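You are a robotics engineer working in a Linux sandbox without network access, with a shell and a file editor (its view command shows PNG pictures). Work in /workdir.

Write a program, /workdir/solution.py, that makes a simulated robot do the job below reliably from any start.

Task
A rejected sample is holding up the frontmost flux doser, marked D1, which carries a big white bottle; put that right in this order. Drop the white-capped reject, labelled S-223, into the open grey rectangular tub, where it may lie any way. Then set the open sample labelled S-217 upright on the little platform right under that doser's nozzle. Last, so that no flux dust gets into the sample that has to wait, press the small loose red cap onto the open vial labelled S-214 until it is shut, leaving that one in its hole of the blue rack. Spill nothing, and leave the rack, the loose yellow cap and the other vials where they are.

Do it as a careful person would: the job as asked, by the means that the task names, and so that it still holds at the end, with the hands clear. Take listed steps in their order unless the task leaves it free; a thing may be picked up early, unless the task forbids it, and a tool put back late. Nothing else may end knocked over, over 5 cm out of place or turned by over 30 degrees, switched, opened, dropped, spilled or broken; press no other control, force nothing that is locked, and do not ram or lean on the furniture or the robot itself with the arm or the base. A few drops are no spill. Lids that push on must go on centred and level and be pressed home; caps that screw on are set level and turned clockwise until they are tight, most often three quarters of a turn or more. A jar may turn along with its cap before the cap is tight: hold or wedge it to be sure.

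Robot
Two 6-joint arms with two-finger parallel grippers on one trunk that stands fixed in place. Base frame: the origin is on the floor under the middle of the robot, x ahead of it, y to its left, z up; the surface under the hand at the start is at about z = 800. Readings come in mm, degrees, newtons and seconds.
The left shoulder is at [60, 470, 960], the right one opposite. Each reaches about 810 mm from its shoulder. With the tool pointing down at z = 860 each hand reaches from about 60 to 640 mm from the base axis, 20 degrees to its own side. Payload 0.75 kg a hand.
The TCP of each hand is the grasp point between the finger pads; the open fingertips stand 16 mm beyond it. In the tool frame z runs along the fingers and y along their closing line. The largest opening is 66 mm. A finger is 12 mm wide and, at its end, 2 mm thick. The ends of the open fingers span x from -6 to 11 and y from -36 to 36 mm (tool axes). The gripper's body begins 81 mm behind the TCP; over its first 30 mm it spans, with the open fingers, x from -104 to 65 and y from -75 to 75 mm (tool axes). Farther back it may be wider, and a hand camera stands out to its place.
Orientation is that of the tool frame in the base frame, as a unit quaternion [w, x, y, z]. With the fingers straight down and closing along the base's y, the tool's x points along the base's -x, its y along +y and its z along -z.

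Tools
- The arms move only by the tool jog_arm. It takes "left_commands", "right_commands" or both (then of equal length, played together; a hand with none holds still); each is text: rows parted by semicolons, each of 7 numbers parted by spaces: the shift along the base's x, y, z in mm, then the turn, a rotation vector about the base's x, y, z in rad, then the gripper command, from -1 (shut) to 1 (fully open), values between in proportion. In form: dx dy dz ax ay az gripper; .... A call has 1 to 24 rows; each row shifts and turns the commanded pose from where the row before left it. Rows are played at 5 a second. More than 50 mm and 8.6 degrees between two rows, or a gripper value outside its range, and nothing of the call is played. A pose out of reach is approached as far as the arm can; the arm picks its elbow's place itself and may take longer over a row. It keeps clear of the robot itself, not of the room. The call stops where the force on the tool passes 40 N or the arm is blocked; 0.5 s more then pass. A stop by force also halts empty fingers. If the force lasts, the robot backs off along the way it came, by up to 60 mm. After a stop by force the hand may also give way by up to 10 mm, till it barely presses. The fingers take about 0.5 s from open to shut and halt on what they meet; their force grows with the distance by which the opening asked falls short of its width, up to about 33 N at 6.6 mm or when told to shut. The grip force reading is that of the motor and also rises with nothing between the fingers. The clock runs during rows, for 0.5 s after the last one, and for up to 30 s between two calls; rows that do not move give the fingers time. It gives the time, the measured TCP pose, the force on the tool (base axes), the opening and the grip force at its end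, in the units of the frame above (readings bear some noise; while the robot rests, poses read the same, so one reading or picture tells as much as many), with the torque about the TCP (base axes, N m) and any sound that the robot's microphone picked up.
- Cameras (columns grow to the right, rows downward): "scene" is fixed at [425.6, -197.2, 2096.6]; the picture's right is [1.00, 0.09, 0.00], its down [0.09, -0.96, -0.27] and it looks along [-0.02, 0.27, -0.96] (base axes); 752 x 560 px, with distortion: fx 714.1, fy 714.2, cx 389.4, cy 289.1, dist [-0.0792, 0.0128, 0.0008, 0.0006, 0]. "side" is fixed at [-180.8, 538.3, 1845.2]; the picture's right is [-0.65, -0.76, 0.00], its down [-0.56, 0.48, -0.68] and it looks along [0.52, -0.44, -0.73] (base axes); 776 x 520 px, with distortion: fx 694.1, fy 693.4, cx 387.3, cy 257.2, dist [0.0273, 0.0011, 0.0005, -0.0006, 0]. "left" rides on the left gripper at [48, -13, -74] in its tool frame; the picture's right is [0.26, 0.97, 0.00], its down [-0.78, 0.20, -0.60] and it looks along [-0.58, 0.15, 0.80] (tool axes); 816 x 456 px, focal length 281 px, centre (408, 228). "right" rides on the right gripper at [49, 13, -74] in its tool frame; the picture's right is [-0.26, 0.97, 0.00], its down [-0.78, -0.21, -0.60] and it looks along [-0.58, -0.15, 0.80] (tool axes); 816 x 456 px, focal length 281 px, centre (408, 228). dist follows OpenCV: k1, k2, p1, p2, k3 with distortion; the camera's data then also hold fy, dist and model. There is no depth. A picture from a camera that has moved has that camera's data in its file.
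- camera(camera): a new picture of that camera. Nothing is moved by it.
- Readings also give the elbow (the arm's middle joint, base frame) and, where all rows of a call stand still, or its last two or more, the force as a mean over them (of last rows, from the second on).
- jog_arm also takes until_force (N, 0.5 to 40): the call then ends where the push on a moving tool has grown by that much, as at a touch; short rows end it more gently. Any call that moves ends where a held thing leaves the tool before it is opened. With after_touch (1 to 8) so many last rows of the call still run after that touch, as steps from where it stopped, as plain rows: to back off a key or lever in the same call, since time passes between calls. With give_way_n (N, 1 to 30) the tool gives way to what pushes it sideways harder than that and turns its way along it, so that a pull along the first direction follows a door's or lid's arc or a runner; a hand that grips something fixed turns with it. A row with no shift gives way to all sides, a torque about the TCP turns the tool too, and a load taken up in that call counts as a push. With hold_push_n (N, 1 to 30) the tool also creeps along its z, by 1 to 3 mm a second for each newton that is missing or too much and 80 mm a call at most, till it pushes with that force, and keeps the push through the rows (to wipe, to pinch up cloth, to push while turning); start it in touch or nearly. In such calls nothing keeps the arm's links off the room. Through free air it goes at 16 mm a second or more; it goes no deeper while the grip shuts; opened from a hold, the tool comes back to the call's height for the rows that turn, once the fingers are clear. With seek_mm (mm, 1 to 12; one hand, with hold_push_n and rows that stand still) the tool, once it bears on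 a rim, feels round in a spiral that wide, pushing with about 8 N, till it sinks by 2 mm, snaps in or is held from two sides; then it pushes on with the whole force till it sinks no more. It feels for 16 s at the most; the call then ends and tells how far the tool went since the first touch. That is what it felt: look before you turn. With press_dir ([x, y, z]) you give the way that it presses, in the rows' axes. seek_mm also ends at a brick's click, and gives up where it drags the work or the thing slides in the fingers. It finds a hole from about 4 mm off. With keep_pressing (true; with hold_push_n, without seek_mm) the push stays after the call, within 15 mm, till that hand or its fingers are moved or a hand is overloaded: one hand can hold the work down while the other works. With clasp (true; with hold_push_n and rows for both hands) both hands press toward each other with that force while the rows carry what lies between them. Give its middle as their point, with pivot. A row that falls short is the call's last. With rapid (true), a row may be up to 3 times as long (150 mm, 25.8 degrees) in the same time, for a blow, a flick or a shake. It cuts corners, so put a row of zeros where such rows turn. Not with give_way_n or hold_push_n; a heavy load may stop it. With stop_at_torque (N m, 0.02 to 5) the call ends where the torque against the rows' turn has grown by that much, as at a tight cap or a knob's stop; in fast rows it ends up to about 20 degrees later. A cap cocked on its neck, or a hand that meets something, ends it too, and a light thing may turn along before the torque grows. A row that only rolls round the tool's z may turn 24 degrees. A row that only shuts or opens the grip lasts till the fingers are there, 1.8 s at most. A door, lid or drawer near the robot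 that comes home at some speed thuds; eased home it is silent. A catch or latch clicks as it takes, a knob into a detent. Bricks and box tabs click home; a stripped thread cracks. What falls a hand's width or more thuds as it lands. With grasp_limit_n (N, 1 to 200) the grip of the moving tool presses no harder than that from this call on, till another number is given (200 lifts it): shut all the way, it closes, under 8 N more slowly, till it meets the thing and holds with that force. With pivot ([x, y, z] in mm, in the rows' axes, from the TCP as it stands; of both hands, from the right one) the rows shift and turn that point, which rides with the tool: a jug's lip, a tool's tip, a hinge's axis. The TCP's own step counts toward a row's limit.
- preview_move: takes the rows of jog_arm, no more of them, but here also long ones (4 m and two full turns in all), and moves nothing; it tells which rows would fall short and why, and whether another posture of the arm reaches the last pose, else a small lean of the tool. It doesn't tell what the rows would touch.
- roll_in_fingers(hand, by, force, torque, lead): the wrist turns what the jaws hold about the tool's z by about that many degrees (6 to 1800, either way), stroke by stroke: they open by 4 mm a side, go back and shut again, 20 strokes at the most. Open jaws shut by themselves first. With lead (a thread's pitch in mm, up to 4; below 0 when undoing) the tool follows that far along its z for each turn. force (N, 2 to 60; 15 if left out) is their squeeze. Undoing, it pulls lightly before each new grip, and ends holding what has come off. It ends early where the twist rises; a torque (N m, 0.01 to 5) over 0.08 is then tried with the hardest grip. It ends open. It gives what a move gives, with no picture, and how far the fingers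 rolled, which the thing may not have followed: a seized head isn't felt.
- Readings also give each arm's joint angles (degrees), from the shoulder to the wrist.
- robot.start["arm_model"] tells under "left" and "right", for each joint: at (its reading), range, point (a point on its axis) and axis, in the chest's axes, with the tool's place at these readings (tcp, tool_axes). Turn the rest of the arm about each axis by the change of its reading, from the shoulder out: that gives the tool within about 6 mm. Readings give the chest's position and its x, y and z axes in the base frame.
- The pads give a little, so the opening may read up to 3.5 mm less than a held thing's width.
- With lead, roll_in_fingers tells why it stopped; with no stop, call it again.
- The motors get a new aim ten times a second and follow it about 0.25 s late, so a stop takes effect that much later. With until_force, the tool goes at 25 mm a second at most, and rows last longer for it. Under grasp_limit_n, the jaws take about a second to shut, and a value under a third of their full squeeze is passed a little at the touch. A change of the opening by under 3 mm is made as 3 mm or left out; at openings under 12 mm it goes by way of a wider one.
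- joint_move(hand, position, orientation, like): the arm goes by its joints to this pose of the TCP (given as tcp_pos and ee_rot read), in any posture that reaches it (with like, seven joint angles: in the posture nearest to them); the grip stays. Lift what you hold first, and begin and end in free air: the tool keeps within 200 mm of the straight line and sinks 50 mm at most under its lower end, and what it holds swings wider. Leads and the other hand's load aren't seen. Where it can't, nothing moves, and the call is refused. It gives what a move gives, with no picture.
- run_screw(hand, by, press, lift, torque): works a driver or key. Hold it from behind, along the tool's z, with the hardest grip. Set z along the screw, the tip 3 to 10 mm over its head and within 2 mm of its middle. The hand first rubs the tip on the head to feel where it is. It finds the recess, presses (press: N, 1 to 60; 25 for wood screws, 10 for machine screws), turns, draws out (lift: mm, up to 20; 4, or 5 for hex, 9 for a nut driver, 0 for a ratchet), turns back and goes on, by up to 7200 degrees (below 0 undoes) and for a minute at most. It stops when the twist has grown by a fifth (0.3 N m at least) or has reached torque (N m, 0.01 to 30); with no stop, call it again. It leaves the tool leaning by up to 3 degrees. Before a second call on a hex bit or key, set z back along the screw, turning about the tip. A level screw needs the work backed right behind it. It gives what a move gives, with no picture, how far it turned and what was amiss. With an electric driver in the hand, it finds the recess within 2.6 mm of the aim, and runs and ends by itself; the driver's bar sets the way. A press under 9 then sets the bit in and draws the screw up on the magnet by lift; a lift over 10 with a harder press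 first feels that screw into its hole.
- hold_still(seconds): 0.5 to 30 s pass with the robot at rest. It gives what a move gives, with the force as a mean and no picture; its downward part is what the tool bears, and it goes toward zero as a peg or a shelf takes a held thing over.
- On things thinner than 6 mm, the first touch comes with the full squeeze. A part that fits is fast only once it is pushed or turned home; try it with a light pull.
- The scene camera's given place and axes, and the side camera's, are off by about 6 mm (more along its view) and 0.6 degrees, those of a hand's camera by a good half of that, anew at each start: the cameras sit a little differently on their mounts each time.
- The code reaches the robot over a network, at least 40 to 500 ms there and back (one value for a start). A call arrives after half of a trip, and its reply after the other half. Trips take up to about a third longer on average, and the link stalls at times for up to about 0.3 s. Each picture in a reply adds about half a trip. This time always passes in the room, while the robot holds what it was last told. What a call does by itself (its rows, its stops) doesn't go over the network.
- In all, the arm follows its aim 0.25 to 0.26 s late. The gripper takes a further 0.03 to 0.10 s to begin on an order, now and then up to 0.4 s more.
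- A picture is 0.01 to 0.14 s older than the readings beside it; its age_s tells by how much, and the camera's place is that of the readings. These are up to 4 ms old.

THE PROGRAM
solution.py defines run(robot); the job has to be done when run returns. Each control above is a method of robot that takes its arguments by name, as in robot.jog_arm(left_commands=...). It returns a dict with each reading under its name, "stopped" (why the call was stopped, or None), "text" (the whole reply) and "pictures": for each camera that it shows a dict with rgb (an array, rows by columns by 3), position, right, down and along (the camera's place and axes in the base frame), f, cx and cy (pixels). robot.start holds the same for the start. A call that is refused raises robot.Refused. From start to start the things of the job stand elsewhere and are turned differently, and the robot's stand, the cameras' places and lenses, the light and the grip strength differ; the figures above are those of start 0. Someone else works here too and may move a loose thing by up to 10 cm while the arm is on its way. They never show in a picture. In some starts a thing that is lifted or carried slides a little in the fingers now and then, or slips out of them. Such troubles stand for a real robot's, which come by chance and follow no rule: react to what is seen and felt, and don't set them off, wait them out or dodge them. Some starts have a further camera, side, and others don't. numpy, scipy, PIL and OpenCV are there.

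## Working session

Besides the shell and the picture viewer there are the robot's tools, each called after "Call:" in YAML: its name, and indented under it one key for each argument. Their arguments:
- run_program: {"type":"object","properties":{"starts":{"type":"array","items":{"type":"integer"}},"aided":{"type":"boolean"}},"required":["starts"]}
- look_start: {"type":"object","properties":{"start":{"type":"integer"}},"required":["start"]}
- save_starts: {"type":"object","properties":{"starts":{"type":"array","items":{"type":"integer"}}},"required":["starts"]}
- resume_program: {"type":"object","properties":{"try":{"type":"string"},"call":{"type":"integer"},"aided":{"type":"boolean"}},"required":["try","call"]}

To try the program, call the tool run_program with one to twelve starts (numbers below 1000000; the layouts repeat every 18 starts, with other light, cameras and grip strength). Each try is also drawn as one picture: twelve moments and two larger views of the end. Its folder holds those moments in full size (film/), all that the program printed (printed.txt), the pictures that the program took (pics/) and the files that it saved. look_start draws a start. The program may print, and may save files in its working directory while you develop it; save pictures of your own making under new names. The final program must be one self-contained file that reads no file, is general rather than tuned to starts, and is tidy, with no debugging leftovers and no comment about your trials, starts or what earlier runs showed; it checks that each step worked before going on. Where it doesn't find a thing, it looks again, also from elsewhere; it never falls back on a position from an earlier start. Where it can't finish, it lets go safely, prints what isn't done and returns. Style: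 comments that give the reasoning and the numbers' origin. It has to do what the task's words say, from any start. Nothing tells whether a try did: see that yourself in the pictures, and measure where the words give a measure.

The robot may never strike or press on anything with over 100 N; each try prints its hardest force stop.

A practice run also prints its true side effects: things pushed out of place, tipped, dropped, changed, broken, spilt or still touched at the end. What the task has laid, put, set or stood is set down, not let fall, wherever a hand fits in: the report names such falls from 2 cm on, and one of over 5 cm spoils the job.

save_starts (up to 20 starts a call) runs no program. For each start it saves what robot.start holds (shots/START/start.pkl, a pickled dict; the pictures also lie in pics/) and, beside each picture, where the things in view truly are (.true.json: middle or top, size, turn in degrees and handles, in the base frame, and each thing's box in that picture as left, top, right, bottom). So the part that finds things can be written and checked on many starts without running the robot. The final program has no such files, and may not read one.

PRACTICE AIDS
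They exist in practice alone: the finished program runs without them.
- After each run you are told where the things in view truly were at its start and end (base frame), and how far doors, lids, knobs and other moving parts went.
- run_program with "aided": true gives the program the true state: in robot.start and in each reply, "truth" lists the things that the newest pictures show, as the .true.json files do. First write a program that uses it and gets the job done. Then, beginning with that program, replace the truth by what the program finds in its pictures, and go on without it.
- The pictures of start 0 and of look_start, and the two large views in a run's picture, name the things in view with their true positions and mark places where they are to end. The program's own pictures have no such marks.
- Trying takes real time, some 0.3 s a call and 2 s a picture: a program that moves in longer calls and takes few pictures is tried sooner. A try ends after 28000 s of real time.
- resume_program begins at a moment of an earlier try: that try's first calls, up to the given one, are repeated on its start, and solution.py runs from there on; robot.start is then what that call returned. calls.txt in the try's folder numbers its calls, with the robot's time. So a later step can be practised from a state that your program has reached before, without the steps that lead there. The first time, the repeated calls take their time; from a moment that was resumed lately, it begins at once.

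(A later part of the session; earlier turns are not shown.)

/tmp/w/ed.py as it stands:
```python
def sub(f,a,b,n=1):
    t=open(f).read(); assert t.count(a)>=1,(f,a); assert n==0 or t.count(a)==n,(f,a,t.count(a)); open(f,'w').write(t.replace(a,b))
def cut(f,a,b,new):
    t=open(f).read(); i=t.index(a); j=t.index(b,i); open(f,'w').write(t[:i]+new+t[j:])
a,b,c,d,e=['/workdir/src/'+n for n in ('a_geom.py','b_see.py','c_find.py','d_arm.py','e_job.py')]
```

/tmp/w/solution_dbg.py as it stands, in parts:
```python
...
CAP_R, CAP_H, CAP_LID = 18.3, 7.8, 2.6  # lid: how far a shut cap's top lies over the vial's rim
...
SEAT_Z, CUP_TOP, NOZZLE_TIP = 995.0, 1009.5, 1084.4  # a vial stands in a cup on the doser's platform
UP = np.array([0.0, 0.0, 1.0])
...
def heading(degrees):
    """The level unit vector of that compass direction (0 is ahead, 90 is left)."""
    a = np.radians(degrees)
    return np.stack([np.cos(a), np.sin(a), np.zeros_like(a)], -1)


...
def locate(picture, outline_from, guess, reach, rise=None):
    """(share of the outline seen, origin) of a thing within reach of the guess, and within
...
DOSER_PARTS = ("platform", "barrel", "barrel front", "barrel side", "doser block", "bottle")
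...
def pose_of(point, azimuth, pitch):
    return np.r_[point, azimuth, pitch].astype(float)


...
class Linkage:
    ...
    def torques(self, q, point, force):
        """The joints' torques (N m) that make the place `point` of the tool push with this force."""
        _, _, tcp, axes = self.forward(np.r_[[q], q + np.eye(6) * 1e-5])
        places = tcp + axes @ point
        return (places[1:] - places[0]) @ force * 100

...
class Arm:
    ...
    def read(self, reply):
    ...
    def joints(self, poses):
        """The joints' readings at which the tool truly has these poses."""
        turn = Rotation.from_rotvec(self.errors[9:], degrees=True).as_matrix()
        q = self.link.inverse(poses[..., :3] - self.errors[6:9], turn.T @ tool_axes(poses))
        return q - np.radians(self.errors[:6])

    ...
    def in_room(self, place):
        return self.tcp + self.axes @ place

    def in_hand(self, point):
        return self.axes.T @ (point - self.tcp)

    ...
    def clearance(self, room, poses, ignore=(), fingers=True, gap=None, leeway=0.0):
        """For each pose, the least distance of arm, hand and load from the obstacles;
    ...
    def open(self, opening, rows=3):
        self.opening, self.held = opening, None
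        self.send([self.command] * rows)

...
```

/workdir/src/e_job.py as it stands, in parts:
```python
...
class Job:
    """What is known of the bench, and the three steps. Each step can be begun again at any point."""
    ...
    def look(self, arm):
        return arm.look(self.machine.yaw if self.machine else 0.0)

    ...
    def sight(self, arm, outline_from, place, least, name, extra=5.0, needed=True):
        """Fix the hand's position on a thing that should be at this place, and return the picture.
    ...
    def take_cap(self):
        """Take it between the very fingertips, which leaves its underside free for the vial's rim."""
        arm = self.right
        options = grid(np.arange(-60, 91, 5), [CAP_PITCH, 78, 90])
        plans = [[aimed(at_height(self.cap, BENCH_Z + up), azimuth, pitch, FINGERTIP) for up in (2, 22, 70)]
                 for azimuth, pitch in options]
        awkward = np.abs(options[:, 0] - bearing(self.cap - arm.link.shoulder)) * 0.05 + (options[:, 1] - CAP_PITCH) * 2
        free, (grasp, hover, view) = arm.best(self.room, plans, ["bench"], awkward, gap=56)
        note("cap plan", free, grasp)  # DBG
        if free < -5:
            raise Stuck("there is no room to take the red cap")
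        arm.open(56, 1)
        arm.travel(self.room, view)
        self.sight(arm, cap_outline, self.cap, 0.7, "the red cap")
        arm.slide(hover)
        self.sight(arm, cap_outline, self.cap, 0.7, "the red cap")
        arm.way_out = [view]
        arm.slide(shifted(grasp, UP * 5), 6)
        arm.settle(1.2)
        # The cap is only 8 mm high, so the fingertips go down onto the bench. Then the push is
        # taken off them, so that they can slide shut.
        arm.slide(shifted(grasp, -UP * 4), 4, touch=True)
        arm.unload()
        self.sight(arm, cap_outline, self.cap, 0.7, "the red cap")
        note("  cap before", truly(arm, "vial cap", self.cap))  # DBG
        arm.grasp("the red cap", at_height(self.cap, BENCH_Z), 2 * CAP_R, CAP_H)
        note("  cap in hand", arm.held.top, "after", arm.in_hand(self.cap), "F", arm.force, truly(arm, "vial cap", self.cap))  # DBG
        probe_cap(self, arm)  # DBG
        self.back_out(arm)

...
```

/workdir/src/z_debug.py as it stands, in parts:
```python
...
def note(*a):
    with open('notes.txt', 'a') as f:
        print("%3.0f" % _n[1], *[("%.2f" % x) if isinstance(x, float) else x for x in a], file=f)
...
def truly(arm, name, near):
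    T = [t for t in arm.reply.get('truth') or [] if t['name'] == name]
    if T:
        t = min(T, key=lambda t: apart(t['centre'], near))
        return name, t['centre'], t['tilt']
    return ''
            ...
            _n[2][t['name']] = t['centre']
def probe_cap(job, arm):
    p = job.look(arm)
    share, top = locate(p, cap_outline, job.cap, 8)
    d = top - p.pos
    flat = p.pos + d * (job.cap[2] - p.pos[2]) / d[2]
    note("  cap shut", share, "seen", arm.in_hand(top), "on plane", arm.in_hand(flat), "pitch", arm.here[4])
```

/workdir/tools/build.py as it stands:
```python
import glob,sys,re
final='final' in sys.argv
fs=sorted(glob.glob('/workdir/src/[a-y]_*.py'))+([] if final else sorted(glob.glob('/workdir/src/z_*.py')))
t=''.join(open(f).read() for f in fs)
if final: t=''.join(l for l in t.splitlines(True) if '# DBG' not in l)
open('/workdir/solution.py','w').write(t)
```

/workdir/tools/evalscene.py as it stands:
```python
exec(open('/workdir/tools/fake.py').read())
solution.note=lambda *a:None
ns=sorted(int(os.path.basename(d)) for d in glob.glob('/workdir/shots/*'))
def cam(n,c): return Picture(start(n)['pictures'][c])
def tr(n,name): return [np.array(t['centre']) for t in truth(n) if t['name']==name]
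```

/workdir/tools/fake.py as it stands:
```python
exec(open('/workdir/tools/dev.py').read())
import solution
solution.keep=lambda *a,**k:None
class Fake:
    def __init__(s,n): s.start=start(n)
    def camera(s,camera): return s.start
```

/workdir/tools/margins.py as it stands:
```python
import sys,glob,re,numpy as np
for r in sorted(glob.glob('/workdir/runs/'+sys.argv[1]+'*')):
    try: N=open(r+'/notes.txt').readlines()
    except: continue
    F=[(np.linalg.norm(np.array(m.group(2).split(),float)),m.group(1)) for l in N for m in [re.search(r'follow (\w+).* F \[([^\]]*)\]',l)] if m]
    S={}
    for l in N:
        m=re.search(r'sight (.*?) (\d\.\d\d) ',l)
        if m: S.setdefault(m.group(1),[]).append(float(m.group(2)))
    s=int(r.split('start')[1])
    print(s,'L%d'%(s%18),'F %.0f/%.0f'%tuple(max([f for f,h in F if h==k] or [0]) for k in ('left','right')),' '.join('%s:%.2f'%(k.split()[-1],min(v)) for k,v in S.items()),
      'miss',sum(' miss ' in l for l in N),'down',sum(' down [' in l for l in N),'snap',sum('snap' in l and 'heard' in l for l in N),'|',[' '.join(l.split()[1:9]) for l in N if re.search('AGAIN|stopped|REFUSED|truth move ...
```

Call:
run_program:
  starts: [300001,301003,302005,303007,304009,305011,306013,307015]
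  aided: true

```text
start 300001: the program ran to its end; ended at 219 s after 94 calls; force stops 0; side effects: none; picture: runs/041_start300001/film.png
truly, at the start (base frame, mm): rejected sample vial middle [706.0, 220.0, 1026.0], turned -90.0 degrees; reject tub middle [356.0, -14.0, 856.0], turned -173.0 degrees; sample vial middle [419.0, 105.0, 831.0], turned -120.0 degrees; first doser stand top [706.0, 220.0, 995.0], turned -90.0 degrees; sample vial middle [557.0, -272.0, 835.0], turned -90.0 degrees; front mixer cup middle [482.0, 333.0, 1206.0], turned to 0.0 degrees (shut 0.0, open 360.0); front clamp shoe middle [471.0, 353.0, 1273.0], slid to -0.0 (shut 0.0, open 4.0); front mixer clamp middle [471.0, 334.0, 1268.0], turned to 0.0 degrees (shut 0.0, open 155.0); vial cap middle [350.0, -170.0, 804.0], turned -90.0 degrees; front mixer button middle [529.0, -126.0, 856.0], slid to -0.0 (shut 0.0, open 4.0); rear mixer button middle [529.0, -174.0, 856.0], slid to -0.0 (shut 0.0, open 4.0)
truly, at the end (base frame, mm): rejected sample vial middle [363.0, -16.0, 834.0], turned 152.0 degrees; reject tub middle [356.0, -14.0, 856.0], turned -172.0 degrees; sample vial middle [704.0, 219.0, 1026.0], turned -81.0 degrees; first doser stand top [706.0, 220.0, 995.0], turned -90.0 degrees; sample vial middle [558.0, -271.0, 835.0], turned -90.0 degrees; front clamp shoe middle [471.0, 353.0, 1273.0], slid to -0.0 (shut 0.0, open 4.0); front mixer cup middle [482.0, 333.0, 1206.0], turned to 0.0 degrees (shut 0.0, open 360.0); front mixer clamp middle [471.0, 334.0, 1268.0], turned to 0.0 degrees (shut 0.0, open 155.0); vial cap middle [350.0, -400.0, 804.0], turned -90.0 degrees; jar lid middle [571.0, -490.0, 859.0], turned -90.0 degrees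; jar lid middle [571.0, -575.0, 859.0], turned -90.0 degrees
truly, parts that move: front mixer cup turns from 0 (shut) to 360 (open) degrees: 0 at the start, 0 to 0 on the way, 0 at the end; front clamp shoe slides from 0 (shut) to 4 (open) mm: -0 at the start, -0 to -0 on the way, -0 at the end; front mixer clamp turns from 0 (shut) to 155 (open) degrees: 0 at the start, 0 to 0 on the way, 0 at the end; front mixer button slides from 0 (shut) to 4 (open) mm: -0 at the start, -0 to -0 on the way, -0 at the end; rear mixer button slides from 0 (shut) to 4 (open) mm: -0 at the start, -0 to -0 on the way, -0 at the end; reset switch turns from 0 (shut) to 60 (open) degrees: 60 at the start, 60 to 60 on the way, 60 at the end; main switch turns from 0 (shut) to 90 (open) degrees: 90 at the start, 90 to 90 on the way, 90 at the end; extraction switch turns from 0 (shut) to 60 (open) degrees: 60 at the start, 60 to 60 on the way, 60 at the end
Done.

start 301003: the program ran to its end; ended at 268 s after 116 calls; force stops 0; side effects: none; picture: runs/041_start301003/film.png
truly, at the start (base frame, mm): rejected sample vial middle [706.0, 220.0, 1026.0], turned -90.0 degrees; reject tub middle [308.0, 85.0, 856.0], turned 179.0 degrees; sample vial middle [426.0, 106.0, 831.0], turned 147.0 degrees; first doser stand top [706.0, 220.0, 995.0], turned -90.0 degrees; sample vial middle [463.0, -272.0, 835.0], turned -90.0 degrees; front mixer cup middle [481.0, 333.0, 1206.0], turned to 0.0 degrees (shut 0.0, open 360.0); front mixer clamp middle [471.0, 334.0, 1268.0], turned to 0.0 degrees (shut 0.0, open 155.0); jar lid middle [477.0, -490.0, 859.0], turned -90.0 degrees; vial cap middle [463.0, -356.0, 865.0], turned -90.0 degrees; jar lid middle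 [477.0, -575.0, 859.0], turned -90.0 degrees; vial cap middle [350.0, -400.0, 804.0], turned -90.0 degrees; iron ore jar middle [477.0, -490.0, 831.0], turned -90.0 degrees; dosed sample vial middle [463.0, -356.0, 835.0], turned -90.0 degrees; limestone jar middle [477.0, -575.0, 831.0], turned -90.0 degrees; small vial rack middle [484.0, -335.0, 821.0], turned -90.0 degrees; blank vial middle [505.0, -314.0, 835.0], turned -90.0 degrees
truly, at the end (base frame, mm): rejected sample vial middle [309.0, 84.0, 835.0], turned -127.0 degrees; reject tub middle [308.0, 85.0, 856.0], turned 179.0 degrees; sample vial middle [703.0, 221.0, 1026.0], turned -143.0 degrees; first doser stand top [706.0, 220.0, 995.0], turned -90.0 degrees; sample vial middle [464.0, -271.0, 835.0], turned -90.0 degrees; front mixer cup middle [481.0, 333.0, 1206.0], turned to 0.0 degrees (shut 0.0, open 360.0); front mixer clamp middle [471.0, 334.0, 1268.0], turned to 0.0 degrees (shut 0.0, open 155.0); jar lid middle [477.0, -490.0, 859.0], turned -90.0 degrees; jar lid middle [477.0, -575.0, 859.0], turned -90.0 degrees; vial cap middle [350.0, -400.0, 804.0], turned -90.0 degrees; vial cap middle [463.0, -356.0, 865.0], turned -90.0 degrees; iron ore jar middle [477.0, -490.0, 831.0], turned -90.0 degrees; limestone jar middle [477.0, -575.0, 831.0], turned -90.0 degrees; dosed sample vial middle [463.0, -356.0, 835.0], turned -90.0 degrees; vial cap middle [464.0, -271.0, 865.0], turned -29.0 degrees
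truly, parts that move: front mixer cup turns from 0 (shut) to 360 (open) degrees: 0 at the start, 0 to 0 on the way, 0 at the end; front mixer clamp turns from 0 (shut) to 155 (open) degrees: 0 at the start, 0 to 0 on the way, 0 at the end; reset switch turns from 0 (shut) to 60 (open) degrees: 60 at the start, 60 to 60 on the way, 60 at the end; extraction switch turns from 0 (shut) to 60 (open) degrees: 60 at the start, 60 to 60 on the way, 60 at the end; main switch turns from 0 (shut) to 90 (open) degrees: 90 at the start, 90 to 90 on the way, 90 at the end; doser dial turns from 0 (shut) to 135 (open) degrees: 0 at the start, 0 to 0 on the way, 0 at the end; grams dial turns from 0 (shut) to 100 (open) degrees: 0 at the start, 0 to 0 on the way, 0 at the end; dose button slides from 0 (shut) to 4 (open) mm: -0 at the start, -0 to -0 on the way, -0 at the end
Done.

start 302005: the program ran to its end; ended at 283 s after 118 calls; force stops 0; side effects: none; picture: runs/041_start302005/film.png
truly, at the start (base frame, mm): rejected sample vial middle [706.0, 420.0, 1026.0], turned -90.0 degrees; reject tub middle [363.0, 189.0, 856.0], turned -55.0 degrees; sample vial middle [464.0, 293.0, 831.0], turned 20.0 degrees; first doser stand top [706.0, 420.0, 995.0], turned -90.0 degrees; sample vial middle [562.0, -72.0, 835.0], turned -90.0 degrees; front mixer clamp middle [471.0, 534.0, 1268.0], turned to 0.0 degrees (shut 0.0, open 155.0); front mixer cup middle [481.0, 533.0, 1206.0], turned to 0.0 degrees (shut 0.0, open 360.0); jar lid middle [576.0, -375.0, 859.0], turned -90.0 degrees; limestone jar middle [576.0, -375.0, 831.0], turned -90.0 degrees; jar lid middle [576.0, -290.0, 859.0], turned -90.0 degrees; vial cap middle [350.0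, -200.0, 804.0], turned -90.0 degrees
truly, at the end (base frame, mm): rejected sample vial middle [362.0, 187.0, 835.0], turned -123.0 degrees; reject tub middle [363.0, 189.0, 856.0], turned -55.0 degrees; sample vial middle [706.0, 421.0, 1026.0], turned 142.0 degrees; first doser stand top [706.0, 420.0, 995.0], turned -90.0 degrees; sample vial middle [562.0, -72.0, 835.0], turned -90.0 degrees; front mixer cup middle [481.0, 533.0, 1206.0], turned to 0.0 degrees (shut 0.0, open 360.0); front mixer clamp middle [471.0, 534.0, 1268.0], turned to 0.0 degrees (shut 0.0, open 155.0); reset switch middle [521.0, 378.0, 860.0], turned to 60.0 degrees (shut 0.0, open 60.0)
truly, parts that move: front mixer clamp turns from 0 (shut) to 155 (open) degrees: 0 at the start, 0 to 0 on the way, 0 at the end; front mixer cup turns from 0 (shut) to 360 (open) degrees: 0 at the start, 0 to 0 on the way, 0 at the end; reset switch turns from 0 (shut) to 60 (open) degrees: 60 at the start, 60 to 60 on the way, 60 at the end; main switch turns from 0 (shut) to 90 (open) degrees: 90 at the start, 90 to 90 on the way, 90 at the end; extraction switch turns from 0 (shut) to 60 (open) degrees: 60 at the start, 60 to 60 on the way, 60 at the end; doser dial turns from 0 (shut) to 135 (open) degrees: 0 at the start, 0 to 0 on the way, 0 at the end; grams dial turns from 0 (shut) to 100 (open) degrees: 0 at the start, 0 to 0 on the way, 0 at the end; dose button slides from 0 (shut) to 4 (open) mm: -0 at the start, -0 to -0 on the way, -0 at the end
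Done.

start 303007: the program ran to its end; ended at 225 s after 94 calls; force stops 0; side effects: none; picture: runs/041_start303007/film.png
truly, at the start (base frame, mm): rejected sample vial middle [706.0, 220.0, 1026.0], turned -90.0 degrees; reject tub middle [356.0, -14.0, 856.0], turned -173.0 degrees; sample vial middle [419.0, 105.0, 831.0], turned -120.0 degrees; first doser stand top [706.0, 220.0, 995.0], turned -90.0 degrees; sample vial middle [557.0, -272.0, 835.0], turned -90.0 degrees; front mixer cup middle [481.0, 333.0, 1206.0], turned to 0.0 degrees (shut 0.0, open 360.0); front clamp shoe middle [471.0, 353.0, 1273.0], slid to -0.0 (shut 0.0, open 4.0); front mixer clamp middle [471.0, 334.0, 1268.0], turned to 0.0 degrees (shut 0.0, open 155.0); vial cap middle [350.0, -400.0, 804.0], turned -90.0 degrees; jar lid middle [571.0, -490.0, 859.0], turned -90.0 degrees; vial cap middle [557.0, -356.0, 865.0], turned -90.0 degrees; jar lid middle [571.0, -575.0, 859.0], turned -90.0 degrees; iron ore jar middle [571.0, -490.0, 831.0], turned -90.0 degrees; dosed sample vial middle [557.0, -356.0, 835.0], turned -90.0 degrees; limestone jar middle [571.0, -575.0, 831.0], turned -90.0 degrees
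truly, at the end (base frame, mm): rejected sample vial middle [355.0, -23.0, 835.0], turned 164.0 degrees; reject tub middle [356.0, -14.0, 856.0], turned -173.0 degrees; sample vial middle [704.0, 220.0, 1026.0], turned -81.0 degrees; first doser stand top [706.0, 220.0, 995.0], turned -90.0 degrees; sample vial middle [557.0, -272.0, 835.0], turned -90.0 degrees; front clamp shoe middle [471.0, 353.0, 1273.0], slid to -0.0 (shut 0.0, open 4.0); front mixer cup middle [481.0, 333.0, 1206.0], turned to 0.0 degrees (shut 0.0, open 360.0); front mixer clamp middle [471.0, 334.0, 1268.0], turned to 0.0 degrees (shut 0.0, open 155.0); vial cap middle [350.0, -400.0, 804.0], turned -90.0 degrees; jar lid middle [571.0, -490.0, 859.0], turned -90.0 degrees; jar lid middle [571.0, -575.0, 859.0], turned -90.0 degrees
truly, parts that move: front mixer cup turns from 0 (shut) to 360 (open) degrees: 0 at the start, 0 to 0 on the way, 0 at the end; front clamp shoe slides from 0 (shut) to 4 (open) mm: -0 at the start, -0 to -0 on the way, -0 at the end; front mixer clamp turns from 0 (shut) to 155 (open) degrees: 0 at the start, 0 to 0 on the way, 0 at the end; reset switch turns from 0 (shut) to 60 (open) degrees: 60 at the start, 60 to 60 on the way, 60 at the end; main switch turns from 0 (shut) to 90 (open) degrees: 90 at the start, 90 to 90 on the way, 90 at the end; extraction switch turns from 0 (shut) to 60 (open) degrees: 60 at the start, 60 to 60 on the way, 60 at the end; doser dial turns from 0 (shut) to 135 (open) degrees: 0 at the start, 0 to 0 on the way, 0 at the end; grams dial turns from 0 (shut) to 100 (open) degrees: 0 at the start, 0 to 0 on the way, 0 at the end
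Done.

start 304009: the program ran to its end; ended at 262 s after 114 calls; force stops 0; side effects: none; picture: runs/041_start304009/film.png
truly, at the start (base frame, mm): rejected sample vial middle [706.0, 220.0, 1026.0], turned -90.0 degrees; reject tub middle [308.0, 85.0, 856.0], turned 179.0 degrees; sample vial middle [426.0, 106.0, 831.0], turned 147.0 degrees; first doser stand top [706.0, 220.0, 995.0], turned -90.0 degrees; sample vial middle [463.0, -272.0, 835.0], turned -90.0 degrees; front mixer cup middle [481.0, 333.0, 1206.0], turned to 0.0 degrees (shut 0.0, open 360.0); front mixer clamp middle [471.0, 334.0, 1268.0], turned to 0.0 degrees (shut 0.0, open 155.0); jar lid middle [477.0, -490.0, 859.0], turned -90.0 degrees; vial cap middle [463.0, -356.0, 865.0], turned -90.0 degrees; jar lid middle [477.0, -575.0, 859.0], turned -90.0 degrees; vial cap middle [350.0, -400.0, 804.0], turned -90.0 degrees; iron ore jar middle [477.0, -490.0, 831.0], turned -90.0 degrees; dosed sample vial middle [463.0, -356.0, 835.0], turned -90.0 degrees; limestone jar middle [477.0, -575.0, 831.0], turned -90.0 degrees; small vial rack middle [484.0, -335.0, 821.0], turned -90.0 degrees; blank vial middle [505.0, -314.0, 835.0], turned -90.0 degrees
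truly, at the end (base frame, mm): rejected sample vial middle [307.0, 84.0, 835.0], turned -135.0 degrees; reject tub middle [308.0, 85.0, 856.0], turned 179.0 degrees; sample vial middle [705.0, 220.0, 1026.0], turned -142.0 degrees; first doser stand top [706.0, 220.0, 995.0], turned -90.0 degrees; sample vial middle [463.0, -272.0, 835.0], turned -90.0 degrees; front mixer cup middle [481.0, 333.0, 1206.0], turned to 0.0 degrees (shut 0.0, open 360.0); front mixer clamp middle [471.0, 334.0, 1268.0], turned to 0.0 degrees (shut 0.0, open 155.0); jar lid middle [477.0, -490.0, 859.0], turned -90.0 degrees; jar lid middle [477.0, -575.0, 859.0], turned -90.0 degrees; vial cap middle [350.0, -400.0, 804.0], turned -90.0 degrees; vial cap middle [463.0, -356.0, 865.0], turned -90.0 degrees; iron ore jar middle [477.0, -490.0, 831.0], turned -90.0 degrees; limestone jar middle [477.0, -575.0, 831.0], turned -90.0 degrees; dosed sample vial middle [463.0, -356.0, 835.0], turned -90.0 degrees; vial cap middle [463.0, -272.0, 865.0], turned -46.0 degrees
truly, parts that move: front mixer cup turns from 0 (shut) to 360 (open) degrees: 0 at the start, 0 to 0 on the way, 0 at the end; front mixer clamp turns from 0 (shut) to 155 (open) degrees: 0 at the start, 0 to 0 on the way, 0 at the end; reset switch turns from 0 (shut) to 60 (open) degrees: 60 at the start, 60 to 60 on the way, 60 at the end; main switch turns from 0 (shut) to 90 (open) degrees: 90 at the start, 90 to 90 on the way, 90 at the end; extraction switch turns from 0 (shut) to 60 (open) degrees: 60 at the start, 60 to 60 on the way, 60 at the end; doser dial turns from 0 (shut) to 135 (open) degrees: 0 at the start, 0 to 0 on the way, 0 at the end; grams dial turns from 0 (shut) to 100 (open) degrees: 0 at the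 start, 0 to 0 on the way, 0 at the end; dose button slides from 0 (shut) to 4 (open) mm: -0 at the start, -0 to -0 on the way, -0 at the end
Done.

start 305011: the program ran to its end; ended at 282 s after 123 calls; force stops 0; side effects: none; picture: runs/041_start305011/film.png
truly, at the start (base frame, mm): rejected sample vial middle [706.0, 420.0, 1026.0], turned -90.0 degrees; reject tub middle [363.0, 189.0, 856.0], turned -55.0 degrees; sample vial middle [464.0, 293.0, 831.0], turned 20.0 degrees; first doser stand top [706.0, 420.0, 995.0], turned -90.0 degrees; sample vial middle [562.0, -72.0, 835.0], turned -90.0 degrees; front clamp shoe middle [471.0, 553.0, 1273.0], slid to -0.0 (shut 0.0, open 4.0); front mixer clamp middle [471.0, 534.0, 1268.0], turned to 0.0 degrees (shut 0.0, open 155.0); front mixer cup middle [481.0, 533.0, 1206.0], turned to 0.0 degrees (shut 0.0, open 360.0); jar lid middle [576.0, -375.0, 859.0], turned -90.0 degrees; limestone jar middle [576.0, -375.0, 831.0], turned -90.0 degrees; jar lid middle [576.0, -290.0, 859.0], turned -90.0 degrees; vial cap middle [350.0, -200.0, 804.0], turned -90.0 degrees
truly, at the end (base frame, mm): rejected sample vial middle [365.0, 188.0, 835.0], turned -126.0 degrees; reject tub middle [363.0, 189.0, 856.0], turned -55.0 degrees; sample vial middle [706.0, 420.0, 1026.0], turned 90.0 degrees; first doser stand top [706.0, 420.0, 995.0], turned -90.0 degrees; sample vial middle [560.0, -73.0, 835.0], turned -90.0 degrees; front mixer cup middle [481.0, 533.0, 1206.0], turned to 0.0 degrees (shut 0.0, open 360.0); front mixer clamp middle [471.0, 534.0, 1268.0], turned to 0.0 degrees (shut 0.0, open 155.0); front clamp shoe middle [471.0, 553.0, 1273.0], slid to -0.0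 (shut 0.0, open 4.0); reset switch middle [521.0, 378.0, 860.0], turned to 60.0 degrees (shut 0.0, open 60.0)
truly, parts that move: front clamp shoe slides from 0 (shut) to 4 (open) mm: -0 at the start, -0 to -0 on the way, -0 at the end; front mixer clamp turns from 0 (shut) to 155 (open) degrees: 0 at the start, 0 to 0 on the way, 0 at the end; front mixer cup turns from 0 (shut) to 360 (open) degrees: 0 at the start, 0 to 0 on the way, 0 at the end; reset switch turns from 0 (shut) to 60 (open) degrees: 60 at the start, 60 to 60 on the way, 60 at the end; main switch turns from 0 (shut) to 90 (open) degrees: 90 at the start, 90 to 90 on the way, 90 at the end; extraction switch turns from 0 (shut) to 60 (open) degrees: 60 at the start, 60 to 60 on the way, 60 at the end; doser dial turns from 0 (shut) to 135 (open) degrees: 0 at the start, 0 to 0 on the way, 0 at the end; grams dial turns from 0 (shut) to 100 (open) degrees: 0 at the start, 0 to 0 on the way, 0 at the end
Done.

start 306013: the program ran to its end; ended at 220 s after 96 calls; force stops 0; side effects: none; picture: runs/041_start306013/film.png
truly, at the start (base frame, mm): rejected sample vial middle [706.0, 220.0, 1026.0], turned -90.0 degrees; reject tub middle [356.0, -14.0, 856.0], turned -173.0 degrees; sample vial middle [419.0, 105.0, 831.0], turned -120.0 degrees; first doser stand top [706.0, 220.0, 995.0], turned -90.0 degrees; sample vial middle [557.0, -272.0, 835.0], turned -90.0 degrees; front mixer cup middle [482.0, 333.0, 1206.0], turned to 0.0 degrees (shut 0.0, open 360.0); front mixer clamp middle [471.0, 334.0, 1268.0], turned to 0.0 degrees (shut 0.0, open 155.0); vial cap middle [350.0, -170.0, 804.0], turned -90.0 degrees; rear mixer button middle [529.0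, -174.0, 856.0], slid to -0.0 (shut 0.0, open 4.0); front mixer button middle [529.0, -126.0, 856.0], slid to -0.0 (shut 0.0, open 4.0); dose button middle [529.0, -78.0, 856.0], slid to -0.0 (shut 0.0, open 4.0); grams dial middle [529.0, -22.0, 860.0], turned to 0.0 degrees (shut 0.0, open 100.0)
truly, at the end (base frame, mm): rejected sample vial middle [361.0, -12.0, 838.0], turned 164.0 degrees; reject tub middle [356.0, -14.0, 856.0], turned -173.0 degrees; sample vial middle [706.0, 219.0, 1026.0], turned -81.0 degrees; first doser stand top [706.0, 220.0, 995.0], turned -90.0 degrees; sample vial middle [557.0, -272.0, 835.0], turned -90.0 degrees; front mixer cup middle [482.0, 333.0, 1206.0], turned to 0.0 degrees (shut 0.0, open 360.0); front mixer clamp middle [471.0, 334.0, 1268.0], turned to 0.0 degrees (shut 0.0, open 155.0); vial cap middle [350.0, -400.0, 804.0], turned -90.0 degrees
truly, parts that move: front mixer cup turns from 0 (shut) to 360 (open) degrees: 0 at the start, 0 to 0 on the way, 0 at the end; front mixer clamp turns from 0 (shut) to 155 (open) degrees: 0 at the start, 0 to 0 on the way, 0 at the end; rear mixer button slides from 0 (shut) to 4 (open) mm: -0 at the start, -0 to -0 on the way, -0 at the end; front mixer button slides from 0 (shut) to 4 (open) mm: -0 at the start, -0 to -0 on the way, -0 at the end; dose button slides from 0 (shut) to 4 (open) mm: -0 at the start, -0 to -0 on the way, -0 at the end; grams dial turns from 0 (shut) to 100 (open) degrees: 0 at the start, 0 to 0 on the way, 0 at the end; main switch turns from 0 (shut) to 90 (open) degrees: 90 at the start, 90 to 90 on the way, 90 at the end; reset switch turns from 0 (shut) to 60 (open) degrees: 60 at the start, 60 to 60 on the way, 60 at the end
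Done.

start 307015: the program ran to its end; ended at 311 s after 121 calls; force stops 0; side effects: none; picture: runs/041_start307015/film.png
truly, at the start (base frame, mm): rejected sample vial middle [706.0, 220.0, 1026.0], turned -90.0 degrees; reject tub middle [308.0, 85.0, 856.0], turned 179.0 degrees; sample vial middle [426.0, 106.0, 831.0], turned 147.0 degrees; first doser stand top [706.0, 220.0, 995.0], turned -90.0 degrees; sample vial middle [463.0, -272.0, 835.0], turned -90.0 degrees; front mixer cup middle [482.0, 333.0, 1206.0], turned to 0.0 degrees (shut 0.0, open 360.0); front clamp shoe middle [471.0, 353.0, 1273.0], slid to -0.0 (shut 0.0, open 4.0); front mixer clamp middle [471.0, 334.0, 1268.0], turned to 0.0 degrees (shut 0.0, open 155.0); vial cap middle [350.0, -170.0, 804.0], turned -90.0 degrees
truly, at the end (base frame, mm): rejected sample vial middle [308.0, 77.0, 820.0], turned -86.0 degrees; reject tub middle [308.0, 85.0, 856.0], turned 179.0 degrees; sample vial middle [705.0, 221.0, 1026.0], turned -133.0 degrees; first doser stand top [706.0, 220.0, 995.0], turned -90.0 degrees; sample vial middle [463.0, -272.0, 835.0], turned -90.0 degrees; front clamp shoe middle [471.0, 353.0, 1273.0], slid to -0.0 (shut 0.0, open 4.0); front mixer cup middle [482.0, 333.0, 1206.0], turned to 0.0 degrees (shut 0.0, open 360.0); front mixer clamp middle [471.0, 334.0, 1268.0], turned to 0.0 degrees (shut 0.0, open 155.0); jar lid middle [477.0, -490.0, 859.0], turned -90.0 degrees; jar lid middle [477.0, -575.0, 859.0], turned -90.0 degrees; vial cap middle [350.0, -400.0, 804.0], turned -90.0 degrees; vial cap middle [463.0, -356.0, 865.0], turned -90.0 degrees; iron ore jar middle [477.0, -490.0, 831.0], turned -90.0 degrees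; limestone jar middle [477.0, -575.0, 831.0], turned -90.0 degrees; dosed sample vial middle [463.0, -356.0, 835.0], turned -90.0 degrees; vial cap middle [463.0, -272.0, 865.0], turned -45.0 degrees
truly, parts that move: front mixer cup turns from 0 (shut) to 360 (open) degrees: 0 at the start, 0 to 0 on the way, 0 at the end; front clamp shoe slides from 0 (shut) to 4 (open) mm: -0 at the start, -0 to -0 on the way, -0 at the end; front mixer clamp turns from 0 (shut) to 155 (open) degrees: 0 at the start, 0 to 0 on the way, 0 at the end; reset switch turns from 0 (shut) to 60 (open) degrees: 60 at the start, 60 to 60 on the way, 60 at the end; main switch turns from 0 (shut) to 90 (open) degrees: 90 at the start, 90 to 90 on the way, 90 at the end; extraction switch turns from 0 (shut) to 60 (open) degrees: 60 at the start, 60 to 60 on the way, 60 at the end; doser dial turns from 0 (shut) to 135 (open) degrees: 0 at the start, 0 to 0 on the way, 0 at the end; grams dial turns from 0 (shut) to 100 (open) degrees: 0 at the start, 0 to 0 on the way, 0 at the end
Done.
```

```bash
cd /workdir; python3 tools/margins.py 041; for r in runs/041_*; do echo "== $(basename $r)"; sed -n '/cap before/,$p' $r/notes.txt | grep -E "cap before|cap in hand|cap shut| gauge [01]|held|settled| down|cap lies|AGAIN" | sed -E "s/\('vial cap', //; s/\('sample vial', //; s/\.0([],])/\1/g" | cut -c1-150 | head -16; done
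```

```text
300001 L13 F 33/16 D1:0.47 tub:0.73 S-217:0.66 rack:0.95 cap:0.88 S-214:0.61 miss 3 down 1 snap 1 | []
301003 L7 F 35/18 D1:0.59 tub:0.86 S-217:0.88 rack:1.00 cap:1.00 S-214:0.72 miss 3 down 2 snap 1 | []
302005 L1 F 21/27 D1:0.43 tub:0.78 S-217:0.72 rack:0.96 cap:1.00 S-214:0.69 miss 5 down 2 snap 1 | []
303007 L13 F 32/17 D1:0.40 tub:0.76 S-217:0.75 rack:0.79 cap:1.00 S-214:0.74 miss 3 down 1 snap 1 | []
304009 L7 F 37/16 D1:0.57 tub:0.63 S-217:0.85 rack:0.95 cap:1.00 S-214:0.72 miss 3 down 2 snap 1 | []
305011 L1 F 22/35 D1:0.52 tub:0.71 S-217:0.70 rack:0.98 cap:1.00 S-214:0.64 miss 6 down 3 snap 1 | []
306013 L13 F 34/20 D1:0.51 tub:0.70 S-217:0.61 rack:0.83 cap:1.00 S-214:0.71 miss 3 down 1 snap 1 | []
307015 L7 F 36/19 D1:0.59 tub:0.71 S-217:0.87 rack:0.97 cap:0.98 S-214:0.69 miss 3 down 2 snap 1 | ['AGAIN the tub is not seen under the']
== 041_start300001
164   cap before [350, -170, 804], 0)
167   cap in hand [ 2.3  0.  11.7] after [ 3.7 -3.4 12.3] F [-2.4 -3.6  0.2] [350, -167, 806], 0)
167   cap shut 0.96 seen [ 3.  -0.2 10.5] on plane [ 1.5 -0.7 13.4] pitch 64.19
178   gauge 0.78 top [ 0.  -1.3  1.2] lean -1.30
178     held [ 2.8 -1.1 11.9] 64.73
188  settled [557, -272, 878], 1) [557, -272, 835], 0)
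190  down [-0.2  0.  -0.8] [556, -273, 870], 1) [557, -272, 835], 0)
195   cap lies 0.90 [-0.8 -0.4  1.8] [557, -272, 866], 0)
211   cap lies 0.90 [0.3 0.7 0.2] [558, -271, 865], 0)
== 041_start301003
208   cap before [350, -172, 804], 0)
211   cap in hand [ 2.1  0.1 11.4] after [ 3.7 -5.7 12.2] F [ 0.3  2.  -0.4] [351, -167, 804], 0)
211   cap shut 0.96 seen [ 3.1 -0.5 12.3] on plane [ 2.9 -0.6 12.6] pitch 64.37
221   gauge 0.85 top [ 0.2 -0.1  2.2] lean -0.58
221     held [ 3.   0.1 12.1] 64.79
238  settled [462, -272, 877], 2) [463, -272, 835], 0)
240  down [-0.8  0.5  0.5] [462, -271, 870], 1) [463, -272, 835], 0)
245   cap lies 0.98 [-1.2  0.9  1.4] [463, -271, 866], 0)
261   cap lies 0.94 [-0.2  0.9  0.1] [464, -271, 865], 0)
== 041_start302005
216   cap before [350, 30, 804], 0)
220   cap in hand [ 4.  -0.1 12.2] after [ 5.7 -0.6 13.2] F [ 1.4  3.8 -0.7] [350, 30, 805], 0)
220   cap shut 0.92 seen [ 5.1  0.  12.3] on plane [ 4.2 -0.3 13.9] pitch 64.01
232   gauge 0.78 top [ 0.1 -1.3  3.4] lean -1.07
232     held [ 5.4 -0.8 13.2] 64.50
251  settled [562, -72, 878], 2) [562, -72, 835], 0)
253  down [-0.5 -0.3  0.6] [561, -72, 871], 2) [562, -72, 835], 0)
258   cap lies 0.96 [-0.8  0.1  1.5] [562, -72, 866], 0)
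274   cap lies 0.94 [-0.5  0.5 -0.1] [562, -72, 865], 0)
== 041_start303007
175   cap before [350, -172, 804], 0)
179   cap in hand [ 2.9  0.  11.2] after [ 3.6 -2.7 11.8] F [3.  5.9 0.4] [350, -169, 805], 0)
179   cap shut 0.99 seen [ 2.7  0.1 10.6] on plane [ 1.6 -0.3 12.8] pitch 64.36
190   gauge 0.81 top [ 0.5 -0.5 -0.7] lean 0.84
190     held [ 3.  -0.6 11.1] 64.06
193  settled [557, -273, 877], 0) [557, -272, 835], 0)
195  down [-0.6  0.2 -1. ] [556, -272, 870], 1) [557, -272, 835], 0)
200   cap lies 0.98 [-0.4  0.   1.3] [557, -272, 866], 0)
217   cap lies 0.92 [-0.4  0.7 -0.1] [557, -272, 865], 0)
== 041_start304009
212   cap before [350, -172, 804], 0)
215   cap in hand [ 1.9  0.  10.9] after [ 3.1 -4.8 11.5] F [3.2 5.6 0.2] [351, -167, 805], 0)
215   cap shut 0.97 seen [ 2.7  0.1 11.4] on plane [ 2.4  0.1 11.8] pitch 64.32
225   gauge 0.89 top [1.3 0.7 0.5] lean 1.10
225     held [ 3.   0.6 11.5] 64.24
231  settled [462, -273, 878], 0) [463, -272, 835], 0)
233  down [-0.4 -0.3 -0.4] [462, -273, 871], 0) [463, -272, 835], 0)
238   cap lies 0.98 [-0.8 -0.6  0.9] [462, -272, 866], 0)
254   cap lies 0.96 [-0.5  0.1 -0.2] [463, -272, 865], 0)
== 041_start305011
212   cap before [350, 30, 804], 0)
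216   cap in hand [ 3.4 -0.  11.6] after [ 4.6  0.3 12.8] F [3.  5.9 0. ] [351, 30, 805], 0)
216   cap shut 0.94 seen [ 4.1 -0.2 11.5] on plane [ 3.2 -0.5 13.5] pitch 64.66
227   gauge 0.87 top [ 0.  -0.8  2.3] lean -3.06
227     held [ 4.1 -0.5 12.1] 65.70
238  settled [562, -73, 879], 1) [562, -72, 835], 0)
240  down [0.5 1.2 3.2] [562, -71, 874], 1) [562, -72, 835], 0)
249  settled [561, -73, 875], 1) [562, -72, 835], 0)
251  down [ 0.1 -0.5 -1.7] [562, -73, 870], 1) [562, -72, 835], 1)
255   cap lies 0.90 [-1.6 -0.5  1.2] [561, -73, 866], 0)
272   cap lies 0.92 [-2.1 -0.5  0.4] [560, -73, 865], 0)
== 041_start306013
167   cap before [350, -173, 804], 0)
171   cap in hand [ 1.6  0.  11.9] after [ 2.5 -6.3 12.2] F [-1.3 -3.9  0.4] [350, -167, 805], 0)
171   cap shut 0.95 seen [ 2.1 -0.4 11.4] on plane [ 1.2 -0.7 12.9] pitch 64.16
181   gauge 0.80 top [-0.9 -1.2  1.7] lean -0.40
181     held [ 1.6 -0.8 12. ] 64.40
184  settled [556, -272, 877], 1) [557, -272, 835], 0)
186  down [ 0.1  0.2 -0.2] [557, -271, 870], 1) [557, -272, 835], 0)
190   cap lies 0.90 [-0.8 -0.1  1.3] [557, -272, 866], 0)
212   cap lies 0.92 [-0.9 -0.5  0.4] [557, -272, 865], 0)
== 041_start307015
256   cap before [350, -170, 804], 0)
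260   cap in hand [ 3.4  0.  11.3] after [ 5.6 -2.9 12.2] F [ 0.2 -3.1  0.6] [350, -168, 805], 0)
260   cap shut 0.96 seen [ 5.1 -0.4 11.3] on plane [ 4.2 -0.7 12.9] pitch 63.50
271   gauge 0.78 top [ 1.2 -0.7  1.7] lean -0.04
271     held [ 4.9 -0.4 12.1] 64.00
274  settled [462, -272, 878], 1) [463, -272, 835], 0)
276  down [-0.9 -0.5 -1.1] [462, -272, 870], 1) [463, -272, 835], 0)
282   cap lies 0.92 [-1.   0.2  0.9] [462, -272, 866], 0)
303   cap lies 0.94 [-0.3  0.8 -0.1] [463, -272, 865], 0)
```

```bash
cd /workdir; cat > /tmp/w/p2.py <<'E'
exec(open('/tmp/w/ed.py').read())
sub(e,'''        self.sight(arm, cap_outline, self.cap, 0.7, "the red cap")
        note("  cap before", truly(arm, "vial cap", self.cap))  # DBG
''','')
sub(e,'''        note("  cap in hand", arm.held.top, "after", arm.in_hand(self.cap), "F", arm.force, truly(arm, "vial cap", self.cap))  # DBG
        probe_cap(self, arm)  # DBG
''','''        # They still drag a little, which shifts hand and cap; against the dark bench it shows well by how much.
        share, top = locate(self.look(arm), cap_outline, arm.in_room(arm.held.top), 8)
        note("  cap in hand", arm.held.top, share, arm.in_hand(top), "F", arm.force)  # DBG
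        if share > 0.7:
            arm.held.foot = arm.in_hand(top) - arm.held.axis * CAP_H
''')
s=open('/workdir/src/z_debug.py').read()
open('/workdir/src/z_debug.py','w').write(s[:s.index('def probe_cap')])
E
python3 /tmp/w/p2.py; python3 tools/build.py; awk '/ F \[/{print}' runs/041_start305011/notes.txt | grep right | grep -E "F \[ ?-?[23][0-9]|[ -][23][0-9]\.[0-9]? *\] gap" | cut -c1-150; python3 -c "print([(s,s%18) for s in range(310000,322000,1001)])"
```

```text
194     follow right [564.7 -79.5 967.4  44.8  65. ] err [ 0.5 -1.5 -5.8] F [-27.7 -20.7  -7.2] gap 56.00
224     follow right [565.2 -78.9 930.7  44.8  64.8] err [-0.8  0.2 -2. ] F [-24.1 -18.9  -4.4] gap 35.60
242     follow right [565.  -79.  891.3  44.8  65.7] err [-0.5  0.7  0.4] F [20.2 16.8 -2.9] gap 35.60
[(310000, 4), (311001, 15), (312002, 8), (313003, 1), (314004, 12), (315005, 5), (316006, 16), (317007, 9), (318008, 2), (319009, 13), (320010, 6), (321011, 17)]
```

```bash
cd /workdir; cat > /tmp/w/f.py <<'E'
import glob,re,numpy as np,os
out=[]
for f in sorted(glob.glob('/workdir/runs/0[234]*/notes.txt')):
    best=(0,'')
    for l in open(f):
        m=re.search(r'follow (\w+) \[([^\]]*)\].* F \[([^\]]*)\]',l)
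        if m:
            F=np.linalg.norm(np.array(m.group(3).split(),float))
            if F>best[0]: best=(F,m.group(1)+' '+m.group(2)+' F '+m.group(3))
    r=f.split('/')[-2]
    out.append((best[0],r,int(r.split('start')[1].split('_')[0])%18,best[1]))
for o in sorted(out,reverse=True)[:22]: print('%.0f %s L%d %s'%o)
E
python3 /tmp/w/f.py; grep -h "stopped" runs/0[234]*/notes.txt | cut -c1-140 | head -12
```

```text
39 036_start14412 L12 right  787.3 -406.4 1090.2    5.    25.  F 38.1  3.7  7.6
37 041_start304009 L7 left  709.6  223.3 1039.3   19.5   25.3 F  30.4 -21.7   3.2
37 031_start16211 L11 left 426.2  84.3 980.3 -66.6  89.6 F  24.6 -27.1   5.8
37 031_start12603 L3 left  634.4  198.5 1079.3   19.9   31.1 F  29.6 -21.2   6.6
37 037_start201009 L3 left  693.   214.7 1039.9   19.7   24.9 F  29.8 -20.9   4.3
36 041_start307015 L7 left  694.5  222.  1039.2   20.    25.1 F  28.8 -22.    3.6
36 029_start42015 L3 left  696.8  227.6 1047.3   19.4   25.5 F -29.9  19.6  -6.8
36 035_start100807 L7 left  696.9  227.9 1039.8   17.3   25.3 F  29.1 -21.1   2.6
35 041_start305011 L1 right 564.7 -79.5 967.4  44.8  65.  F -27.7 -20.7  -7.2
35 041_start301003 L7 left  698.2  217.6 1064.2   19.7   25.2 F -28.2  20.   -6.7
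35 035_start104815 L1 right 561.9 -78.  967.4  45.2  65.  F -27.4 -20.6  -7.9
35 021_start22669 L7 left  707.1  215.2 1064.7   19.8   25.1 F -27.8  19.6  -7.3
35 032_start12603 L3 left  697.3  225.3 1049.1   17.9   25.5 F -28.6  18.4  -6.8
35 027_start11230 L16 left  766.9  319.1 1037.2   21.7   25.2 F  31.3 -14.7   1.8
34 034_start18003 L3 left  717.7  215.8 1063.6   13.9   25.1 F -27.8  18.   -6.5
34 041_start306013 L13 left  715.6  219.7 1039.3   19.7   25.  F  27.9 -18.5   3.9
34 037_start209068 L16 left  768.2  313.5 1038.2   19.3   25.2 F  30.3 -14.6   2.1
34 027_start5503 L13 left  689.6  211.9 1063.3   19.9   25.1 F -27.7  17.5  -7.7
33 030_start1804 L4 left  290.1  -69.6 1001.3  -91.3   70.  F -13.4  29.   -9.6
33 023_start100 L10 left  746.   363.  1040.1   25.2   24.9 F  31.  -11.6   3.9
33 027_start7718 L14 left  706.7  211.1 1065.    19.5   24.7 F -27.   17.6  -7.6
33 041_start300001 L13 left  699.1  215.6 1062.3   19.4   25.3 F -27.2  17.5  -6.7
131 stopped stopped in row 4 (left hand): the force on the tool passed its limit at 48 N (the readings are from after the stop); the command
131 AGAIN stopped in row 4 (left hand): the force on the tool passed its limit at 48 N (the readings are from after the stop); the commanded
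208 stopped stopped in row 4 (left hand): the force on the tool passed its limit at 64 N (the readings are from after the stop); the command
208 AGAIN stopped in row 4 (left hand): the force on the tool passed its limit at 64 N (the readings are from after the stop); the commanded
295 AGAIN stopped 29.90 66.10
385 stopped stopped in row 14 (left hand): the force on the tool passed its limit at 40 N (the readings are from after the stop); the comman
215 stopped stopped in row 5 (left hand): the force on the tool passed its limit at 52 N (the readings are from after the stop); the command
  3 stopped None ['left hand out of reach, approached as far as the arm can: row 2 (row 2: joint 5 at its end (1 is at the shoulder); short 
  6 stopped None ['left hand out of reach, approached as far as the arm can: row 2 (row 2: joint 5 at its end (1 is at the shoulder); short 
  3 stopped None ['left hand out of reach, approached as far as the arm can: row 2 (row 2: joint 5 at its end (1 is at the shoulder); short 
  6 stopped None ['left hand out of reach, approached as far as the arm can: row 2 (row 2: joint 5 at its end (1 is at the shoulder); short 
  3 stopped None ['left hand out of reach, approached as far as the arm can: row 2 (row 2: joint 5 at its end (1 is at the shoulder); short 
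```

```bash
cd /workdir; grep -l "limit at 40 N" runs/*/notes.txt; grep -B6 -A3 "limit at 40 N" $(grep -l "limit at 40 N" runs/*/notes.txt | head -1) | cut -c1-170; grep -h "doser plan" runs/041_start30[147]*/notes.txt runs/037_start201009/notes.txt
```

```text
runs/018_start75/notes.txt
runs/031_start12603/notes.txt
101   picture 14 seat_sample
101   sight D1 0.66 [ 1.5  0.2 -0.3]
101     fix [ 1.5  0.2 -0.3] shift [-4.5 -1.6 -1.5]
101   gauge 0.85 top [ 0.4  0.4 -3.5] foot [-0.4  0.3 -1.9] lean -1.67 foot z 1015.80
108       trim 3 err [-0.5  0.3 -1.4]
108 ('sample vial', [701.0, 218.0, 1047.0], 1)
110 stopped stopped in row 7 (left hand): the force on the tool passed its limit at 40 N (the readings are from after the stop); the commanded pose is now the measured on
110     follow left [ 701.1  222.6 1039.2   19.9   24.7] err [-0.2  2.2 17.7] F [-26.3  17.7  -7.6] gap 28.60
110     turn [ 1.4 -1.8 -1.3]
110   picture 15 seat_sample
 20 doser plan 29.75 [ 699.   217.9 1035.    19.7   25. ]
134 doser plan 33.29 [ 699.   217.9 1043.    19.7   25.1]
 19 doser plan 30.78 [ 708.7  222.9 1035.    19.5   25. ]
137 doser plan 29.60 [ 708.7  222.9 1043.    19.5   25.2]
 24 doser plan 29.40 [ 694.6  222.2 1035.    20.    25. ]
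182 doser plan 31.67 [ 694.6  222.2 1043.    20.    25. ]
 23 doser plan 30.97 [ 691.9  214.8 1035.    19.7   25. ]
 98 doser plan 32.23 [ 691.9  214.8 1043.    19.7   24.9]
```

```bash
cd /workdir; grep -B7 -A10 "limit at 40 N" runs/031_start12603/notes.txt | grep -vE "turn|picture|fix " | cut -c1-170; sed -n '/^110 stopped/,$p' runs/018_start75/notes.txt | grep -vE "turn|picture|fix " | head -12 | cut -c1-150
```

```text
381   sight D1 0.57 [0.7 1.  0.2] reach 10
381   gauge 0.76 top [ 4.2 -1.2 -4.8] lean -0.68
381     held [-13.1  -0.5  -3.6] 25.62
381   miss [-2.5 -2.9 20.8] ('sample vial', [702.0, 217.0, 1047.0], 1)
385 stopped stopped in row 14 (left hand): the force on the tool passed its limit at 40 N (the readings are from after the stop); the commanded pose is now the measured o
385     follow left [ 698.9  225.7 1039.6   19.9   25.6] err [-0.1  1.2  6.2] F [ 16.7 -12.    2.7] gap 29.00
385   sight D1 0.66 [-0.3 -0.5 -0.4] reach 8
385   gauge 0.80 top [ 2.3 -0.  -1.9] lean -0.10
385     held [-12.6  -0.1  -3.6] 25.65
385   miss [0.3 1.5 2.1] ('sample vial', [705.0, 222.0, 1028.0], 1)
392     follow left [ 647.3  208.8 1050.2   20.4   25.4] err [ 1.4 -1.1  3.5] F [ 24.3 -19.2   2.4] gap 49.90
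110 stopped stopped in row 7 (left hand): the force on the tool passed its limit at 40 N (the readings are from after the stop); the commanded pose is
110     follow left [ 701.1  222.6 1039.2   19.9   24.7] err [-0.2  2.2 17.7] F [-26.3  17.7  -7.6] gap 28.60
110   sight D1 0.62 [ 0.4  0.6 -0.3]
110   gauge 0.87 top [-0.  -0.1 -4.2] foot [-0.7  0.4 -2.8] lean -1.46 foot z 1010.84
110 ('sample vial', [701.0, 220.0, 1041.0], 2)
118     follow left [ 649.4  203.9 1047.2   19.9   24.7] err [-0.3 -0.5 -9.2] F [ 17.9 -11.8  -1. ] gap 49.70
118   sight D1 0.93 [-2.4 -0.2  0.1]
118   seated 0.88 [   3.2    2.4 1057.6]
136     follow left [ 230.  520. 1150.    0.   90.] err [-0.4 -1.7  6.1] F [ 1.  -0.6  6. ] gap 49.70
136 survey: missing [] tub [347.7 -67.6 912. ] 122.00 sample [ 350.6 -382.1  862. ] cap [ 348.7 -165.6  807.8] waiting [ 542.1 -267.1  866. ]
136 rack plan 40.68 [ 540.2 -269.   877.4   44.9   65. ]
143     follow right [ 540.2 -269.   967.4   44.9   65. ] err [-1.6 -1.   0.2] F [-15.4  -6.   -1.6] gap 66.00
```

```bash
cd /tmp/w; cat > t9.py <<'E'
exec(open('/workdir/tools/evalscene.py').read())
globals().update({k:v for k,v in ns.items() if not k.startswith('__')})
for n in (3,7,13,16,0):
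    job=Job(Fake(n)); arm=job.left; m=job.machine
    seat=m.origin+UP*(SEAT_Z+44)
    print('start',n,m.origin,m.yaw)
    for az in np.arange(5,26,2.5)+m.yaw:
        plan=np.array([pose_of(seat-heading(az)*back+UP*up,az,25) for back,up in ((4,0),(4,21),(50,21))])
        q=arm.joints(plan)
        J=np.array([arm.link.torques(q[1],np.zeros(3),f) for f in np.eye(3)]).T
        elbow=np.degrees(q[:,2]).min()
        print('  az %.0f free %.0f elbow %.0f  N per Nm of elbow %.1f'%(az,arm.clearance(job.room,plan,DOSER_PARTS,fingers=False).min(),elbow, np.linalg.norm(np.linalg.solve(J[:3],[0,0,1]))))
E
python3 t9.py
```

```text
Traceback (most recent call last):
  File "/tmp/w/t9.py", line 2, in <module>
    globals().update({k:v for k,v in ns.items() if not k.startswith('__')})
                                     ^^^^^^^^
AttributeError: 'list' object has no attribute 'items'
```

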